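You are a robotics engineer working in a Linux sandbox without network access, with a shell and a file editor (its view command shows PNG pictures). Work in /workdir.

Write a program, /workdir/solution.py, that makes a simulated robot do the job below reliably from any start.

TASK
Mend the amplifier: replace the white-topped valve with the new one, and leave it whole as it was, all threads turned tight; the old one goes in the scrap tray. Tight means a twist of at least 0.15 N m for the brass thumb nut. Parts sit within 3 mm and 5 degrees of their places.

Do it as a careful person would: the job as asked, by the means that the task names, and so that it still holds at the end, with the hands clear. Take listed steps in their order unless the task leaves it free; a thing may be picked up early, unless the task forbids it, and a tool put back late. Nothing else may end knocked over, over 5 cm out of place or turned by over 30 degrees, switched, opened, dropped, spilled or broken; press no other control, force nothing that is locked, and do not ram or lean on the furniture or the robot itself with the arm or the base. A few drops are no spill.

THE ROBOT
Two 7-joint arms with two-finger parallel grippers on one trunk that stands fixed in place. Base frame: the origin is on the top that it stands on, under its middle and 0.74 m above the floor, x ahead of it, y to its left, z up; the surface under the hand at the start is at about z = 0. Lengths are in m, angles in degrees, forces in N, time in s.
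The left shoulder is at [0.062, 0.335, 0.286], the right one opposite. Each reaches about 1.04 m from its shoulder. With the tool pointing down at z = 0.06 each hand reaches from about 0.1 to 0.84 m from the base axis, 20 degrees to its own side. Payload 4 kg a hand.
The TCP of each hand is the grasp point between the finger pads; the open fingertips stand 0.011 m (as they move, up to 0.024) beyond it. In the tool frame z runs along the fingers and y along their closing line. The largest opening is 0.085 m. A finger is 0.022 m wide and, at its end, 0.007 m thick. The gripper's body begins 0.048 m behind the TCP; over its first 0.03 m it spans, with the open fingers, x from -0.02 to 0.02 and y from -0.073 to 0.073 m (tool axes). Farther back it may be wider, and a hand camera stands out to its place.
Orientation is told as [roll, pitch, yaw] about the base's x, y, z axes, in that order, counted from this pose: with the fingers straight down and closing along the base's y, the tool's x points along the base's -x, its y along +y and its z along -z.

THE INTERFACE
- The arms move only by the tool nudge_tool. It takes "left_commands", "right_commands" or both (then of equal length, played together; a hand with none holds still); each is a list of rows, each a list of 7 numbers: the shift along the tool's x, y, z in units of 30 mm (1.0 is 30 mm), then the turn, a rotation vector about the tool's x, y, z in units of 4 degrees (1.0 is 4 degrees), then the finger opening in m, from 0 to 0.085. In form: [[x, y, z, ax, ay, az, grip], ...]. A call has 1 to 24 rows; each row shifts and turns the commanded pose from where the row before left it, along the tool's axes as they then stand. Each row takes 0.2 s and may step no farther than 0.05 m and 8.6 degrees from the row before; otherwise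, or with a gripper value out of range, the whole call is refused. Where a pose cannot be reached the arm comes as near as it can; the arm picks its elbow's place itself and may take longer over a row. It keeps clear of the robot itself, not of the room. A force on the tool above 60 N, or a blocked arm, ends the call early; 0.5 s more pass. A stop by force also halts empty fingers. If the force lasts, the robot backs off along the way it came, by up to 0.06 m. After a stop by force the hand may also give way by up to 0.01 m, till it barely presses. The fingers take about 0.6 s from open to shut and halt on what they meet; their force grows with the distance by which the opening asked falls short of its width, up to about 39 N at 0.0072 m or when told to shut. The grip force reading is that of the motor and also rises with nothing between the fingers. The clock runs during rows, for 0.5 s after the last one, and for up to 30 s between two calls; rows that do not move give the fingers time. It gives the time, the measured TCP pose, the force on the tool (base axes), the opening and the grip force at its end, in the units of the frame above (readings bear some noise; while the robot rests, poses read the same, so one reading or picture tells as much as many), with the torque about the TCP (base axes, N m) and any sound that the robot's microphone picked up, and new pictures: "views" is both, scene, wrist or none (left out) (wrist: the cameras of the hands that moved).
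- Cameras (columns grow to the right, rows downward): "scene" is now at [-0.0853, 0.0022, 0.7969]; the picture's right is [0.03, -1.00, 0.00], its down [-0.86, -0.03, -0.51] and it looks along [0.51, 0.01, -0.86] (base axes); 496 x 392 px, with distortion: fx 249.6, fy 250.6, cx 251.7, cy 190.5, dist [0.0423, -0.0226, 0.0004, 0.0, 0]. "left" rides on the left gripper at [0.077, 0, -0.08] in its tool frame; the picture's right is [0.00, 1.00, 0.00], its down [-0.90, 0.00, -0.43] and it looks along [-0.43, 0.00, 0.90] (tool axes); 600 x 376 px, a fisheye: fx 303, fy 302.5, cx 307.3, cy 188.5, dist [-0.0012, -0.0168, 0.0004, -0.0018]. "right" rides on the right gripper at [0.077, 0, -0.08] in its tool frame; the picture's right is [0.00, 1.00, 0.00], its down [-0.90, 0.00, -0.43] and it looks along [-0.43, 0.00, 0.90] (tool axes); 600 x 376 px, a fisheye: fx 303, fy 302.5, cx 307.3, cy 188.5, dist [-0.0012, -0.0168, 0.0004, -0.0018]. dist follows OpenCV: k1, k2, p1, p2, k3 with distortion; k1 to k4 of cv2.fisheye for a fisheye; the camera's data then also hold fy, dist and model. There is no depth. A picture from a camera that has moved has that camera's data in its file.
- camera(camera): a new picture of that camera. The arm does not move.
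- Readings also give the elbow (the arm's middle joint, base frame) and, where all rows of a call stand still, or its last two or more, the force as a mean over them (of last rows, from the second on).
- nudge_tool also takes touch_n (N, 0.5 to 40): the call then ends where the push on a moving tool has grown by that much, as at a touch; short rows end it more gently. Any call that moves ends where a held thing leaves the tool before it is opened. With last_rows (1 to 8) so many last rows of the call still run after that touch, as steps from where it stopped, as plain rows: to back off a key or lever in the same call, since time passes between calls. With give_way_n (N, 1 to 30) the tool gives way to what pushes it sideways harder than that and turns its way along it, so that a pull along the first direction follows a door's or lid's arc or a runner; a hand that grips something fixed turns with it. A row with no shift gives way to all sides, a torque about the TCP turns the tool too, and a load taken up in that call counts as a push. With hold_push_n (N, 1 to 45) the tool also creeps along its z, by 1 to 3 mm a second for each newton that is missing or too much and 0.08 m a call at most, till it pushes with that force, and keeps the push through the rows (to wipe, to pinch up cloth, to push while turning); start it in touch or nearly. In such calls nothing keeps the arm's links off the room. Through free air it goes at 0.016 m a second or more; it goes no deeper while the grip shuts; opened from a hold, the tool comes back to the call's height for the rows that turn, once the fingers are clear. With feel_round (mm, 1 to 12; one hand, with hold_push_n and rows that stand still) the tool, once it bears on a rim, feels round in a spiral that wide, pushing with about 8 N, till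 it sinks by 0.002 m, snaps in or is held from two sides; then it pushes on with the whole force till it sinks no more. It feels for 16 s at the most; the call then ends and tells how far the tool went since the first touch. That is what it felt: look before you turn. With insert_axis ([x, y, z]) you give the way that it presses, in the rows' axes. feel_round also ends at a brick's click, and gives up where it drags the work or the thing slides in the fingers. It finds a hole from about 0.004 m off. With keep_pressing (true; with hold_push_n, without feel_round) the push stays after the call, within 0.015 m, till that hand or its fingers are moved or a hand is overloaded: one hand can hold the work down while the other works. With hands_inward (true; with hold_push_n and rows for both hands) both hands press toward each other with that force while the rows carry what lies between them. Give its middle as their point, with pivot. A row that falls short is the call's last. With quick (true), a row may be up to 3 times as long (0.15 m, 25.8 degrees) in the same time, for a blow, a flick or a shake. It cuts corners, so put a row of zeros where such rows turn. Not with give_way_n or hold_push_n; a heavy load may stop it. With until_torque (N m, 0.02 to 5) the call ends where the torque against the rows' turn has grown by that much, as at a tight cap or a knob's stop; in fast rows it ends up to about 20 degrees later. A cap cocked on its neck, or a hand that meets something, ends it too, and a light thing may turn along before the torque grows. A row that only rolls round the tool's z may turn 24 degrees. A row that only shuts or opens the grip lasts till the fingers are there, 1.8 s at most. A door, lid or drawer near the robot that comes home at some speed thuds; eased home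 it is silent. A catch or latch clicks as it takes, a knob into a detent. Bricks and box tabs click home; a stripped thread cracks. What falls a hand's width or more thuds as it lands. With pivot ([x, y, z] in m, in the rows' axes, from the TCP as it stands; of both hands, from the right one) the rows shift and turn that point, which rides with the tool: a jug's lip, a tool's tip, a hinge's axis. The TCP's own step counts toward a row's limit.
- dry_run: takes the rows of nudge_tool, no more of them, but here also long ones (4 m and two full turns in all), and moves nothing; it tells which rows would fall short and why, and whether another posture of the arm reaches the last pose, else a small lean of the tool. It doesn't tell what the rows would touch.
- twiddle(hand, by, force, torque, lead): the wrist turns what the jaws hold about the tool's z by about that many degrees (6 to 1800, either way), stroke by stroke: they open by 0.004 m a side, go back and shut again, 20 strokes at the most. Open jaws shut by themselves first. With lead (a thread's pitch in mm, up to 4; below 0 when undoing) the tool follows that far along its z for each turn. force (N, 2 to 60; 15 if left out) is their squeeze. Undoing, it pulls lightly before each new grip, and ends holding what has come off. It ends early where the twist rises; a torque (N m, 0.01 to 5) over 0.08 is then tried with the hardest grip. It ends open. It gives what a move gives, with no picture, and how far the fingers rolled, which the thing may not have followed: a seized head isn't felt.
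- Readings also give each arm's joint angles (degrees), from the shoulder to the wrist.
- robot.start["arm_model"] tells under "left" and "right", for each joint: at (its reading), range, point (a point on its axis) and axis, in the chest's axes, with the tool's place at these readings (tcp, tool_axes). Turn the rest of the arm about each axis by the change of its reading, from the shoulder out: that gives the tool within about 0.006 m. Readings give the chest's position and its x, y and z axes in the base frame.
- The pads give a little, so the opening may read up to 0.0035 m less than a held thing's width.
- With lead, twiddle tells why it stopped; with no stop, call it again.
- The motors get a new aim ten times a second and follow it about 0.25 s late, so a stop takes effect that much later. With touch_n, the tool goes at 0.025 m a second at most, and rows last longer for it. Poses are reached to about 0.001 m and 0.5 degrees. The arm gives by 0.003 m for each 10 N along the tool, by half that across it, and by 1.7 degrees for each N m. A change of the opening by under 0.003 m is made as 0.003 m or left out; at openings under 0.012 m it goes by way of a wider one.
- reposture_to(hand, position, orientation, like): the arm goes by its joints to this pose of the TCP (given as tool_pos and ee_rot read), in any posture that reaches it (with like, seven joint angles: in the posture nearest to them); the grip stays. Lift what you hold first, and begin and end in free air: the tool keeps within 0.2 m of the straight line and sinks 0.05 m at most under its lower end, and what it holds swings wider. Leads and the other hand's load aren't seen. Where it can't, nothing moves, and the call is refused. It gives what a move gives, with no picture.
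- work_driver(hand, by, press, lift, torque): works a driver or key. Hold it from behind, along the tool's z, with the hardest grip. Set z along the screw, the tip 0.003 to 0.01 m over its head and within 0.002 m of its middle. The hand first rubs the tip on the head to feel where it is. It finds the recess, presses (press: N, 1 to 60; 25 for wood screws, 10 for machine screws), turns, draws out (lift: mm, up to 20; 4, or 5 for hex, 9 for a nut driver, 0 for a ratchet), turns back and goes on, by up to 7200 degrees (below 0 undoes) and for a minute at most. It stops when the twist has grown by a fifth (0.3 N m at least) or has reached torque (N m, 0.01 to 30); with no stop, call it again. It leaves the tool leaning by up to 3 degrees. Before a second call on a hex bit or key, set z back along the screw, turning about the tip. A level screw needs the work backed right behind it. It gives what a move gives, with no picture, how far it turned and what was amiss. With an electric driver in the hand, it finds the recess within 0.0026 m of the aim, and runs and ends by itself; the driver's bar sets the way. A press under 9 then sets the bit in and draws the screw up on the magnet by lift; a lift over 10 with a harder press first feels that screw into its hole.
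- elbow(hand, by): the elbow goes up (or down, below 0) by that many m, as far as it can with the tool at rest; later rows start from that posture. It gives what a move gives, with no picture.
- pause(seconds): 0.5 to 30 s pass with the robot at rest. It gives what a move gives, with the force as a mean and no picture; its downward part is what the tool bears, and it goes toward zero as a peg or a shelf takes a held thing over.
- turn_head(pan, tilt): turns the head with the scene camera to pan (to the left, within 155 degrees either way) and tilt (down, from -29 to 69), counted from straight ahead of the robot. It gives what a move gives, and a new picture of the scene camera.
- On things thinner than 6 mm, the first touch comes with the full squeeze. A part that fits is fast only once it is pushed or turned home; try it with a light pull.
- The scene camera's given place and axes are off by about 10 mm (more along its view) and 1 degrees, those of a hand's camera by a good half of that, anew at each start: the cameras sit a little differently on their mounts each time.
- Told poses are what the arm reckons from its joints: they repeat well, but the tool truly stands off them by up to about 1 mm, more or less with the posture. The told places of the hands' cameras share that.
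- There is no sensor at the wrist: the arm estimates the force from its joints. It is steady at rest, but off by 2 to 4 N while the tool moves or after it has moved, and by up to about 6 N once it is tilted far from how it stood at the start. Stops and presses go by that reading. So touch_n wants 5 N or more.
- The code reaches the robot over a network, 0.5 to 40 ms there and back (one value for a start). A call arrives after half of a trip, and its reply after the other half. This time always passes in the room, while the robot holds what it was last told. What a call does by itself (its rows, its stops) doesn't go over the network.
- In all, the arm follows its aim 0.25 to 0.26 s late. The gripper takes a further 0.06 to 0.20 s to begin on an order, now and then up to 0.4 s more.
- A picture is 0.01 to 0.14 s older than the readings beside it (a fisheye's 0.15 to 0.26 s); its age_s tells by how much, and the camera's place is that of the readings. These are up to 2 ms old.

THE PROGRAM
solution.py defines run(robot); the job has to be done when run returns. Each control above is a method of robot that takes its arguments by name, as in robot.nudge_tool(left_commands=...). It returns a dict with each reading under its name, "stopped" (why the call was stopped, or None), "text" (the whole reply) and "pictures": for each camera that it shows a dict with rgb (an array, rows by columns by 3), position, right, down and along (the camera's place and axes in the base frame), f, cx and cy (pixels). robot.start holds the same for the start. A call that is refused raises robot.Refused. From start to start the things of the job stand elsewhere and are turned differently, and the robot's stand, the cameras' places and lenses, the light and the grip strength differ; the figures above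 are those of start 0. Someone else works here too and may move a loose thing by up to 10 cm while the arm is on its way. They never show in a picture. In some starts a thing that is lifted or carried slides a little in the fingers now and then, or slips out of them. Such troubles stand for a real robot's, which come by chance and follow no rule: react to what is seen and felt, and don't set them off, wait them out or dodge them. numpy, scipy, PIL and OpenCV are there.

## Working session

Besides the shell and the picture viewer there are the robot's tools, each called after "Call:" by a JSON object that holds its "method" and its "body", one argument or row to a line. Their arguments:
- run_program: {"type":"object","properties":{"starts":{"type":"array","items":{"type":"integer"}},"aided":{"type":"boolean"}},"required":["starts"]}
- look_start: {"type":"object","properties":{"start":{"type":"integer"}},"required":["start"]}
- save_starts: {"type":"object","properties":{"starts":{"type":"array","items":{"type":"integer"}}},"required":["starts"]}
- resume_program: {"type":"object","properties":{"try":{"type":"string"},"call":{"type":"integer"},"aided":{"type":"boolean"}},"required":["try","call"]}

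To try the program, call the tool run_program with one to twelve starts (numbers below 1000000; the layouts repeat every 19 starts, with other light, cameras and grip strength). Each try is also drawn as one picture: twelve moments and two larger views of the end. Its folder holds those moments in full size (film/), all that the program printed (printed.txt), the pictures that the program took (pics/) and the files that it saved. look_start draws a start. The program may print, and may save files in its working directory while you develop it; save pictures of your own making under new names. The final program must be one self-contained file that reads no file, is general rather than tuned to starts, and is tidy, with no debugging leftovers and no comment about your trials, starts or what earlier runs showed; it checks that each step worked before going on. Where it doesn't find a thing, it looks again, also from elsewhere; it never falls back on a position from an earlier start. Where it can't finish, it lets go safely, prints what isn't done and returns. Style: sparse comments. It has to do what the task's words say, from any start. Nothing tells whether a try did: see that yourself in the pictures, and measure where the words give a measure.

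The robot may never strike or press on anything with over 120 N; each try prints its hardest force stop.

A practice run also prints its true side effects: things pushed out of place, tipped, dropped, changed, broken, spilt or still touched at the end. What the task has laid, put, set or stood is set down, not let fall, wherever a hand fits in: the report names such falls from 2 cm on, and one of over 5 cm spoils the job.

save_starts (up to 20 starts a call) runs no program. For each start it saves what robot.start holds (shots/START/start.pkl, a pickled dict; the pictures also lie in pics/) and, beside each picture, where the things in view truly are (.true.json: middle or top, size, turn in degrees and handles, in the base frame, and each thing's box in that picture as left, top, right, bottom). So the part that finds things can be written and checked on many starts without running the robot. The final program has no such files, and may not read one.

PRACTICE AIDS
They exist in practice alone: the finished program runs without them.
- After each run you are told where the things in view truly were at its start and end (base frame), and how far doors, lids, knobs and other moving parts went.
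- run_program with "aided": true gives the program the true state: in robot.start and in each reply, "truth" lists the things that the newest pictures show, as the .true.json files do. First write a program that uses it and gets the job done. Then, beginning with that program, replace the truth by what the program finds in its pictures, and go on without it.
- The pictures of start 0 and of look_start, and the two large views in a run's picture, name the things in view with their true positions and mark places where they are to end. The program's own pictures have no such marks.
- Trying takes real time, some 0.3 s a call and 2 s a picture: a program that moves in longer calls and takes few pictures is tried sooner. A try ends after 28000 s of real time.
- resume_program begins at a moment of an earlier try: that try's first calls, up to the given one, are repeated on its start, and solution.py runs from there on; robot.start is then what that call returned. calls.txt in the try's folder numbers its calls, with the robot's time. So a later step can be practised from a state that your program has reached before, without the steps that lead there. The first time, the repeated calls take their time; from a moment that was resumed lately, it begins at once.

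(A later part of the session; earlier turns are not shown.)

View /workdir/v/a.png

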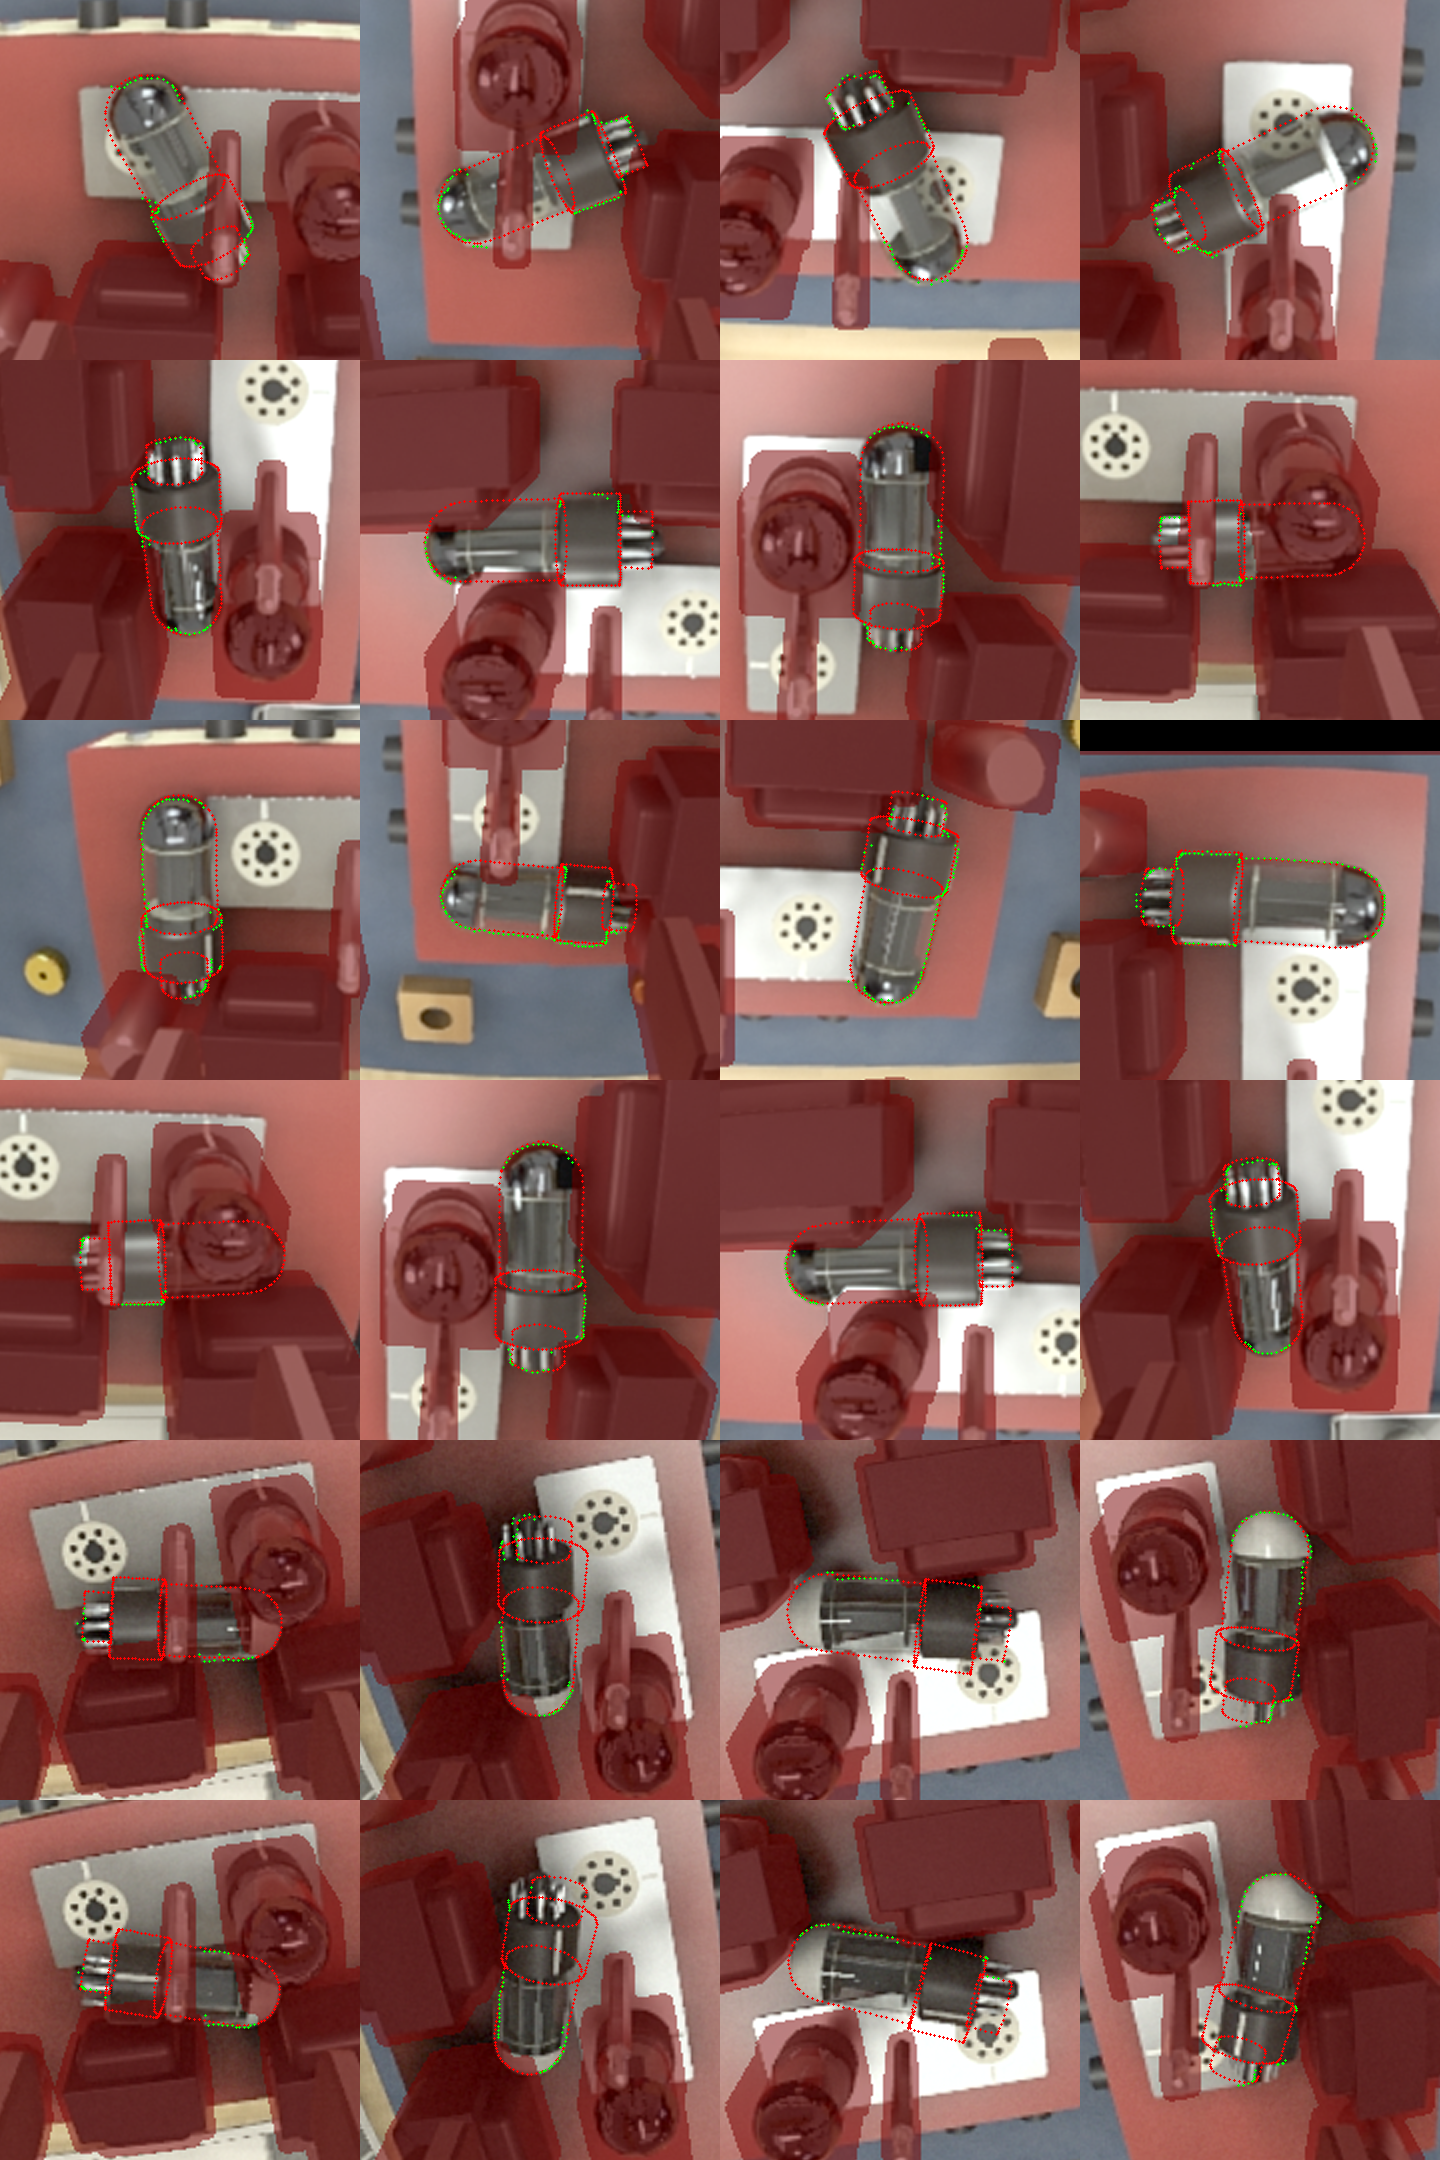

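```bash
cd /workdir && wc -l dev/see.py dev/arm.py dev/job.py dev/wrap.py && cat dev/build.sh && cat dev/job.py | sed -n 1,420p
```

```text
  703 dev/see.py
  300 dev/arm.py
  842 dev/job.py
   77 dev/wrap.py
 1922 total
#!/bin/bash
# builds the logged program and keeps a copy under the next run's number
cd /workdir; dev/mk.sh dev/see.py dev/arm.py dev/job.py "$@" dev/wrap.py
n=$(ls runs | sed 's/_.*//' | sort -n | tail -1); n=$(printf %03d $((10#$n+1)))
cp solution.py dev/hist/$n.py; python -m pyflakes solution.py 2>/dev/null; python -c "compile(open('solution.py').read(),'s','exec')" && echo built $n


# ---------------------------------------------------------------- the job

HAND = np.vstack([lattice(part, 0.015) for part in (
    PALM, box((-0.04, 0.04), (-0.04, 0.04), (-0.078, -0.35)), box((0.04, 0.1), (-0.025, 0.025), (-0.062, -0.2)))])
BASE_GRIP, GLASS_GRIP, GRIP_DEPTH = 0.024, 0.0664, 0.013
NUT_DEPTH, NUT_GRIP, CAGE_GRIP = 0.02, 0.0265, 0.0815
NUT_OPENING, CAGE_OPENING, VALVE_OPENING, PASSING_OPENING = 0.038, 0.068, 0.044, 0.056
STROKE, TIGHT = 264, 0.23
VALVE_MEETING, NUT_MEETING = np.array([0.33, 0.0, 0.25]), np.array([0.37, 0.0, 0.28])
ATTEMPTS = 6


@functools.lru_cache(None)
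def hand_points(*gaps):
    return np.vstack([lattice(part, 0.006) for gap in gaps for part in finger_boxes(gap)] + [HAND])


def clearance(points, things):
    return min(thing.distance(points).min() for thing in things)


def base_grasp(valve):
    """The hand's pose on the base of a valve whose x axis points at the hand, the camera on the side of the pins."""
    R = axes(-valve.R[:, 0], -valve.R[:, 2])
    return valve.at([0, 0, BASE_GRIP]) - GRIP_DEPTH * R[:, 2], R


def laid_valve(middle, way):
    return new_valve(middle - VALVE_MIDDLE * way, axes(way, UP))


def carrying_height(load):
    """High enough for the load to pass the stud, even while it is turned over."""
    return 0.255 if load.thing.R[2, 2] < -0.99 else 0.3


def by_top(load):
    return load.thing.R[2, 2] < -0.9


def by_base(load):
    return load.width == BASE_WIDTH and load.thing.R[0, 2] < 0


class Job:
    def __init__(self, robot):
        self.link = Link(robot)
        self.left, self.right = self.link.arms
        self.board = self.amp = self.socket = self.stand = None
        self.loose = {}
        self.nut_out = 0.0
        self.tried_socket = False

    def other(self, arm):
        return self.right if arm is self.left else self.left

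    def use(self, arm):
        self.other(arm).park()
        return arm

    def scout(self):
        return self.use(self.right if self.left.parked and not self.right.parked else self.left)

    @property
    def holder(self):
        return next((arm for arm in self.link.arms if arm.load), None)

    def fixtures(self):
        """The robot's own posts, the block on the board and the leaflet behind it."""
        return self.link.posts + [
            Thing([], self.board.at([-0.064, -0.2, 0]), self.board.R, bulk=[box((-0.022, 0.022), (-0.022, 0.022), (0, 0.025))]),
            Thing([], self.board.at([0.145, 0, 0]), self.board.R @ rot(Y, 25), bulk=[box((0, 0.02), (-0.26, 0.26), (0, 0.3))])]

    def supports(self, but=''):
        """The board, the amplifier, its valves and, unless it stands aside, the cage on it."""
        valves = [self.seat(socket) for socket in SOCKETS if 'valve' not in but or socket is not self.socket]
        return [self.board, self.amp] + valves + [self.seated_cage()] * ('cage' not in self.loose)

    def obstacles(self, but=''):
        return self.fixtures() + self.supports(but)[1:] + [thing for name, thing in self.loose.items() if name != but]

    # ---- looking

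    def survey(self):
        picture = self.link.state['pictures'].get('scene')
        for pan in (0, 30, -30, None):
            self.board = picture and spot_board(View(picture, Camera()))
            if self.board or pan is None:
                break
            picture = self.link.call('turn_head', pan=pan, tilt=62)['pictures']['scene']
        require(self.board, 'the parts board was not found')
        for arm in self.link.arms:
            if not arm.parked:
                side = np.sign(arm.chain.shoulder[1])
                arm.move(np.array([min(arm.p[0], 0.3), side * max(side * arm.p[1], 0.15), 0.34]), within=0.02)
        views = self.calibrate(self.use(self.right)) + self.calibrate(self.use(self.left))
        for name, end in itertools.product(('tray', 'new valve'), (0.24, -0.24)):
            place = self.board.at([-0.06, end, 0])
            found = name not in self.loose and self.spot(name, sorted(views, key=lambda view: apart(view.t, place))[:4], place)
            if found:
                self.loose[name] = found

    def calibrate(self, arm):
        """Finds how the hand's camera really sits by fitting the board, the chassis and the nut from all round."""
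        arm.camera.mount = np.zeros(6)
        centre, views, poses = self.amp or self.board, [], []
        for wrist, y, z in ((0, 0, 0.28), (135, 0, 0.22), (45, 0.12, 0.26), (45, -0.12, 0.26), (-45, 0, 0.22),
                            (-135, -0.12, 0.26), (-135, 0.12, 0.26)):
            p = centre.at([0 if self.amp else -0.02, y, z])
            arm.cross(p, arm.upright(p, wrist), within=0.02)
            views.append(arm.picture())
            poses.append((arm.p, arm.R, arm.gap))
        fit(views, [self.board], (30, 20, 10, 5), arm.camera)
        balance(arm.camera, views, self.board)
        guesses = [spot_amplifier(view, centre.p, centre.yaw) for view in views]
        options = [guess for guess in guesses + [self.amp] if guess]
        for option in options:
            fit(views, [option], (20, 12, 6, 3))
        self.amp = best_borne_out(views, options, centre.p, 0.15)
        require(self.amp, 'the amplifier was not found')
        fit(views, [self.board, self.amp], (10, 5), arm.camera)
        balance(arm.camera, views, self.board)
        nut = new_nut(self.amp.at([0, 0, CAGE_TOP]))
        support = fit(views, [self.board, self.amp, nut], camera=arm.camera)
        note('calibrate', list(support.values()), self.amp.p, self.amp.yaw, nut.p, arm.camera.mount)
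        require(support[BOARD] > 120 and support[CHASSIS] > 120 and support[NUT] > 30, 'the camera could not be checked')
        for view, pose in zip(views, poses):
            view.hide_hand(*pose)
        return views

    def look_round(self, arm, place, z=0.21, wrists=(90, -90)):
        """Views of the place from above, by default from two opposite sides."""
        p = np.r_[place[:2], max(z, 0.245) if arm.load else z]
        out = (p - arm.chain.shoulder) * [1, 1, 0]
        p = self.link.away(p + unit(out) * (np.clip(np.linalg.norm(out), 0.27, 0.62) - np.linalg.norm(out)))
        views = []
        for wrist in sorted(wrists, reverse=bool(arm.q[6] > 0)):
            arm.cross(p, arm.upright(p, wrist), p[2], within=0.02)
            views.append(arm.look())
        return views

    def sight_amplifier(self, arm):
        """Fits the amplifier anew, and follows it if it has been moved."""
        for _ in range(4):
            before = self.amp
            views = self.look_round(arm, before.p)
            guesses = [before, spot_amplifier(views[-1], before.p, before.yaw)]
            found = best_borne_out(views, fits_round(views, guesses, 0.006), before.middle, 0.15)
            self.amp = found or before
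            if found and apart(found.p, before.p) < 0.015:
                fit(views, [found], (3, 2.5))
                note('amp', self.amp.p, self.amp.yaw, np.array([round(borne_out([view], self.amp), 2) for view in views]))
                return views
        raise Trouble('the amplifier was not found')

    def spot(self, name, views, near):
        """The loose thing as these views show it near that place, or None."""
        known = self.loose.get(name)
        if name == 'nut':
            others = self.fixtures() + [thing for other, thing in self.loose.items() if other != name]
            return spot_nut([view.without(others) for view in views], near, self.supports())
        if name == 'cage':
            others = [thing.above(CHASSIS_TOP) if thing is self.amp else thing for thing in self.obstacles(name)]
            return spot_cage(views, near, known, others, self.board)
        views = [view.without(self.obstacles(name)) for view in views]
        if name == 'tray':
            guesses = [spot_tray(view, near) for view in views] + [known]
            return best_borne_out(views, fits_round(views, guesses, 0.01), near, 0.35)
        valve = spot_valve(views, near, self.board)
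        if valve:
            note('top level', name, top_level(views, valve))
        return valve

    def search(self, arm, name):
        """Finds a loose thing from above, where it was last or else anywhere round the board."""
        known = self.loose.get(name)
        ring = ((-0.06, -0.2), (-0.06, 0.2), (-0.14, 0), (0.07, -0.2), (0.07, 0.2), (-0.02, -0.36), (-0.02, 0.36), (0, 0))
        places = [self.board.at([x, y, 0]) for x, y in ring]
        if known:
            places = sorted(places + [known.middle], key=lambda place: apart(place, known.middle))
        looks = (0.27, (135, 45, -45, -135)) if name == 'cage' else ()
        for place in places:
            for _ in range(3):
                found = self.spot(name, self.look_round(arm, place, *looks), place)
                if found is None:
                    break
                self.loose[name] = found
                if apart(found.middle, place) < CLOSE:
                    note('found', name, found.middle, found.yaw, heading(found.R[:, 2]), known and np.r_[known.middle, known.yaw])
                    return found
                place = found.middle
        raise Trouble(f'the {name} was not found')

    def free_spot(self, arm, size, tool_z, ends):
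        """The place on the bare board with most room for something of this size."""
        footprint = lattice(box((-size[0] / 2, size[0] / 2), (-size[1] / 2, size[1] / 2), (0,)), 0.012) @ self.board.R.T
        for end in ends:
            centre = self.board.at([0.05, end * 0.2, BOARD_TOP])
            views = self.look_round(arm, centre + 0.025 * X, 0.24, (120, 0, -120) if arm.load else (0,))
            grid, bare, _ = plan(views, is_board, centre, 0.2, 0.004)
            room = cv2.distanceTransform(cv2.medianBlur((bare > 0.4).astype(np.uint8), 5), cv2.DIST_L2, 3) * 0.004
            options = []
            for p in grid[20:-20:2, 20:-20:2].reshape(-1, 3):
                cells = np.round((p + footprint - grid[0, 0]) / 0.004).astype(int)
                options.append((room[cells[:, 0], cells[:, 1]].min(), tuple(p)))
            for margin, p in sorted(options, reverse=True):
                p, at = np.array(p), np.r_[p[:2], tool_z]
                if margin > 0.008 and arm.ease(at, arm.rolled(at, DOWN, 0)) > 0 and self.amp.distance(at[None]) > 0.06:
                    return p
        raise Trouble('no room was found on the board')

    # ---- picking up and setting down

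    def reach_for(self, arm, p, R, opening, clear, name, z=0.21):
        """Brings the open hand from that far back down onto its grasp, feeling its way."""
        arm.open(opening)
        arm.cross(p - clear * R[:, 2], R, z, within=0.001)
        require(not arm.feel(p, 0.005), f'the fingers met something beside the {name}')

    def best_pose(self, name, arms, options, onward=None):
        """Of the (cost, p, R, *gaps), the cheapest once tight room, a strained posture and the onward cost count too."""
        obstacles, least, best = self.obstacles(name), np.inf, None
        for cost, p, R, *gaps in sorted(options, key=lambda option: option[0]):
            if cost >= least:
                break
            hand = p + hand_points(*gaps) @ R.T
            if (hand[:, 2] < floor_under(hand, self.board)).any():
                continue
            low = hand[:, 2] < p[2] + 0.025
            room = min(clearance(hand[low], obstacles) / 0.004, clearance(hand[~low], obstacles) / 0.012, 1)
            for arm in arms if room > 0 else ():
                ease = min(arm.ease(p, R), arm.ease(p - 0.04 * R[:, 2], R))
                total = cost + 5 * (1 - room) ** 2 + 2 * (1 - ease) + 0.3 * arm.parked if ease > 0 else np.inf
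                if onward and total < least:
                    total += onward(arm, p, R, *gaps)
                if total < least:
                    least, best = total, (arm, p, R, *gaps)
        return best, least

    def pick_up(self, name, arm, p, R, width, opening):
        self.reach_for(self.use(arm), p, R, opening, 0.04, name)
        require(still_there(arm.look(), self.loose[name]), f'the {name} is not where it was')
        arm.take(name, self.loose[name], width)
        del self.loose[name]

    def touch_down(self, arm, p, R, z=0.21):
        """Lowers the load till it bears, and tells whether that is with the hand at p."""
        arm.cross(p + 0.08 * UP, R, z)
        if not arm.feel(p + 0.006 * UP, 0.005):
            arm.feel(p - 0.015 * UP, 0.0015)
        return abs(arm.p[2] - p[2]) < 0.014

    def let_lie(self, arm, opening):
        self.loose[arm.load.name] = arm.carried
        arm.open(opening)
        arm.back_off(0.06)

    def set_down(self, arm, place, p, R, opening, z=0.21):
        name = arm.load.name
        require(self.touch_down(arm, p, R, z), f'something is in the way of the {name}')
        place.p[:2] += (arm.p - p)[:2]
        self.let_lie(arm, opening)
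        self.loose[name] = place

    def lying_place(self, arm, middle, way):
        """How to lay the held valve there, whichever way round is easier on the arm and clearer of other things."""
        points, obstacles = hand_points(VALVE_OPENING), self.obstacles('tray')

        def merit(place):
            p, R = arm.placing(place)
            return min(arm.ease(p, R), clearance(p + points @ R.T, obstacles) / 0.01)

        place = max((laid_valve(middle, sign * way) for sign in (1, -1)), key=merit)
        note('lying place', merit(place), place.middle)
        require(arm.ease(*arm.placing(place)) > 0, f'the place for the {arm.load.name} is out of reach')
        return place

    def put_aside(self, arm, spot=None):
        """Sets what the hand holds down on the bare board."""
        name = arm.load.name
        if name == 'nut':
            spot = self.nut_spot(arm) if spot is None else spot
            self.set_down(arm, new_nut(spot), *self.nut_release(arm, spot))
        elif name == 'cage':
            release = self.cage_release(arm, arm.load.thing, arm.R, arm.load.width)[0]
            require(release, 'no way was found to set the cage down')
            _, p, R, opening = release
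            note('release', arm.side, p, R[:, 2], arm.load.thing.carried(p, R).R[2])
            self.set_down(arm, arm.load.thing.carried(p, R), p, R, opening, carrying_height(arm.load))
        else:
            arm = self.hold_level()
            spot = self.free_spot(arm, (0.06, 0.095), 0.04, (-1, 1))
            place = self.lying_place(arm, spot + BASE_WIDTH / 2 * UP, self.board.R[:, 1])
            p, R = arm.placing(place)
            if not self.touch_down(arm, p, R, 0.25):
                # It has swung down in the fingers, and folds back up when its end is dragged on the board.
                toward_grip = np.sign((p - place.middle) @ place.R[:, 2]) * place.R[:, 2]
                arm.line(arm.aim_p + 0.04 * toward_grip, step=0.002, hold_push_n=8)
            self.let_lie(arm, BASE_WIDTH + 0.008)

    # ---- the nut

    def nut_on_stud(self, views):
        nut = new_nut(self.amp.at([0, 0, CAGE_TOP + NUT_PITCH * self.nut_out]))
        nut.free = [0, 1, 2]
        fit(views, [nut])
        note('nut', nut.p, borne_out(views, nut), borne_out(views, new_nut(nut.p, NUT_FACE)))
        return nut if borne_out(views, new_nut(nut.p, NUT_FACE)) > 0.45 and apart(nut.p, self.amp.p) < 0.004 else None

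    def stud_grasp(self, arm, roll):
        p = self.amp.at([0, 0, CAGE_TOP + NUT_GRIP + NUT_PITCH * self.nut_out])
        return p, arm.rolled(p, DOWN, roll * arm.chain.roll_sign)

    def nut_grasp(self, nut):
        """By its rim and from straight above where there is room, else aslant or, if it is on edge, by its faces."""
        flat, options = nut.R[2, 2] > 0.7, []
        for yaw in range(0, 360, 15 if flat else 90):
            width, straight = NUT_HEIGHT if yaw % 180 and not flat else NUT_WIDTH, rot(UP, heading(nut.R[:, 2]) + yaw) @ DOWN
            base = 3 * (width == NUT_HEIGHT) + abs(self.left.chain.posture(nut.middle + NUT_DEPTH * UP, straight)[0][6]) / 300
            for pitch, shift, shy in itertools.product(range(-36, 37, 12), np.linspace(-0.006, 0.006, 7), (0, 0.003)):
                R = straight @ rot(Y, pitch)
                cost = base + abs(pitch) / 15 + 200 * abs(shift) + 400 * shy
                options.append((cost, nut.middle + R @ [shift, 0, -NUT_DEPTH - shy], R, width, width + NUT_OPENING - NUT_WIDTH))
        return self.best_pose('nut', self.link.arms, options)[0]

    def nut_release(self, arm, spot):
        """The hand's pose that lays the nut on the spot as flat as the grip allows."""
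        options = []
        for wrist, pitch in itertools.product(range(-120, 121, 30), range(-48, 49, 6)):
            R = arm.rolled(spot + NUT_GRIP * UP, DOWN, wrist) @ rot(Y, pitch)
            nut = arm.load.thing.carried(np.zeros(3), R)
            cost = np.degrees(np.arccos(min(abs(nut.R[2, 2]), 1))) / 10 + abs(pitch) / 100 + abs(wrist) / 300
            options.append((cost, spot - np.r_[nut.middle[:2], nut.at(NUT_BODY.vertices)[:, 2].min()], R, NUT_OPENING))
        release = self.best_pose('nut', [arm], options)[0]
        require(release, 'no way was found to set the nut down')
        return release[1:]

    def nut_spot(self, arm):
        return self.free_spot(arm, (0.05, 0.05), 0.035, (-1, 1))

    def take_nut(self):
        """Unscrews it, or picks it up where it lies, for which the cage may have to come off."""
        nut = self.nut_on_stud(self.sight_amplifier(self.use(self.left)))
        if nut:
            self.loose.pop('nut', None)
            return self.unscrew(self.left, nut)
        grasp = self.nut_grasp(self.search(self.left, 'nut'))
        if grasp is None and 'cage' not in self.loose:
            require(self.attempt(self.remove_cage), 'the nut is shut in')
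            grasp = self.nut_grasp(self.search(self.left, 'nut'))
        require(grasp, 'no way was found to take the nut')
        self.pick_up('nut', *grasp)

    def unscrew(self, arm, nut):
        self.amp.p[:2] = nut.p[:2]
        self.reach_for(arm, *self.stud_grasp(arm, STROKE / 2), NUT_OPENING, 0.035, 'nut')
        for _ in range(14):
            arm.arrive(*self.stud_grasp(arm, STROKE / 2), 0.0012)
            arm.take('nut', new_nut(arm.p - NUT_GRIP * UP), NUT_WIDTH)
            self.nut_out = min(self.nut_out + STROKE / 360, NUT_TURNS)
            if self.nut_out == NUT_TURNS:
                arm.line(arm.aim_p + 0.001 * UP)
            arm.spin(-STROKE, -NUT_PITCH * STROKE / 360)
            if self.nut_out == NUT_TURNS and self.lifts_off(arm):
                return
            arm.open(NUT_OPENING)
            arm.spin(STROKE)
        raise Trouble('the nut did not come off')

    def lifts_off(self, arm):
        """Pulls lightly at the nut, and takes it off the stud unless the thread holds it."""
        if arm.feel(arm.aim_p + 0.008 * UP, 0.001):
            return False
        arm.back_off(0.02, 0.006)
        return True

    def remove_nut(self):
        arm = self.use(self.holder or self.left)
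        spot = self.nut_spot(arm)
        if not arm.load:
            self.take_nut()
        self.put_aside(self.holder, spot if arm.load else None)

    def turn_over(self, giver):
        """Passes the nut to the other hand, which takes it from the opposite side."""
        taker, way = self.other(giver), -np.sign(giver.chain.shoulder[1]) * Y
        giver.cross(NUT_MEETING - NUT_DEPTH * way, axes(way, UP + X), 0.28, within=0.001)
        nut = giver.carried
        self.reach_for(taker, nut.middle + NUT_DEPTH * way, axes(-way, UP - X), NUT_OPENING, 0.06, 'nut')
        taker.take('nut', nut, NUT_WIDTH)
        giver.open(NUT_OPENING)
        giver.back_off(0.07)

    def start_nut(self, arm):
        """Tells whether the thread has taken the nut, which it does with only one of its faces down."""
        self.nut_out = NUT_TURNS
        self.sight_amplifier(arm)
        p, R = self.stud_grasp(arm, -STROKE / 2)
        arm.travel(p + 0.035 * UP, R)
        arm.move(p + 0.018 * UP, R, step=0.01, within=0.0006)
        arm.feel(p - 0.005 * UP, 0.0015, 6)
        if arm.p[2] > p[2] + 0.007:
            arm.wait(2, hold_push_n=6, feel_round=4)
        require(arm.p[2] < p[2] + 0.007, 'the nut does not go onto the stud')
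        arm.spin(STROKE, hold_push_n=4)
        if self.lifts_off(arm):
            return False
        self.nut_out -= STROKE / 360
        arm.open(NUT_OPENING)
        return True

    def tighten(self, arm):
        rose = False
        for _ in range(12):
            arm.travel(*self.stud_grasp(arm, 0), 0.0012)
            reply = self.link.call('twiddle', hand=arm.side, by=540, force=30, torque=TIGHT, lead=1000 * NUT_PITCH)
            arm.sync()
            arm.grip, rolled = arm.gap, abs(reply['fingers rolled'])
```

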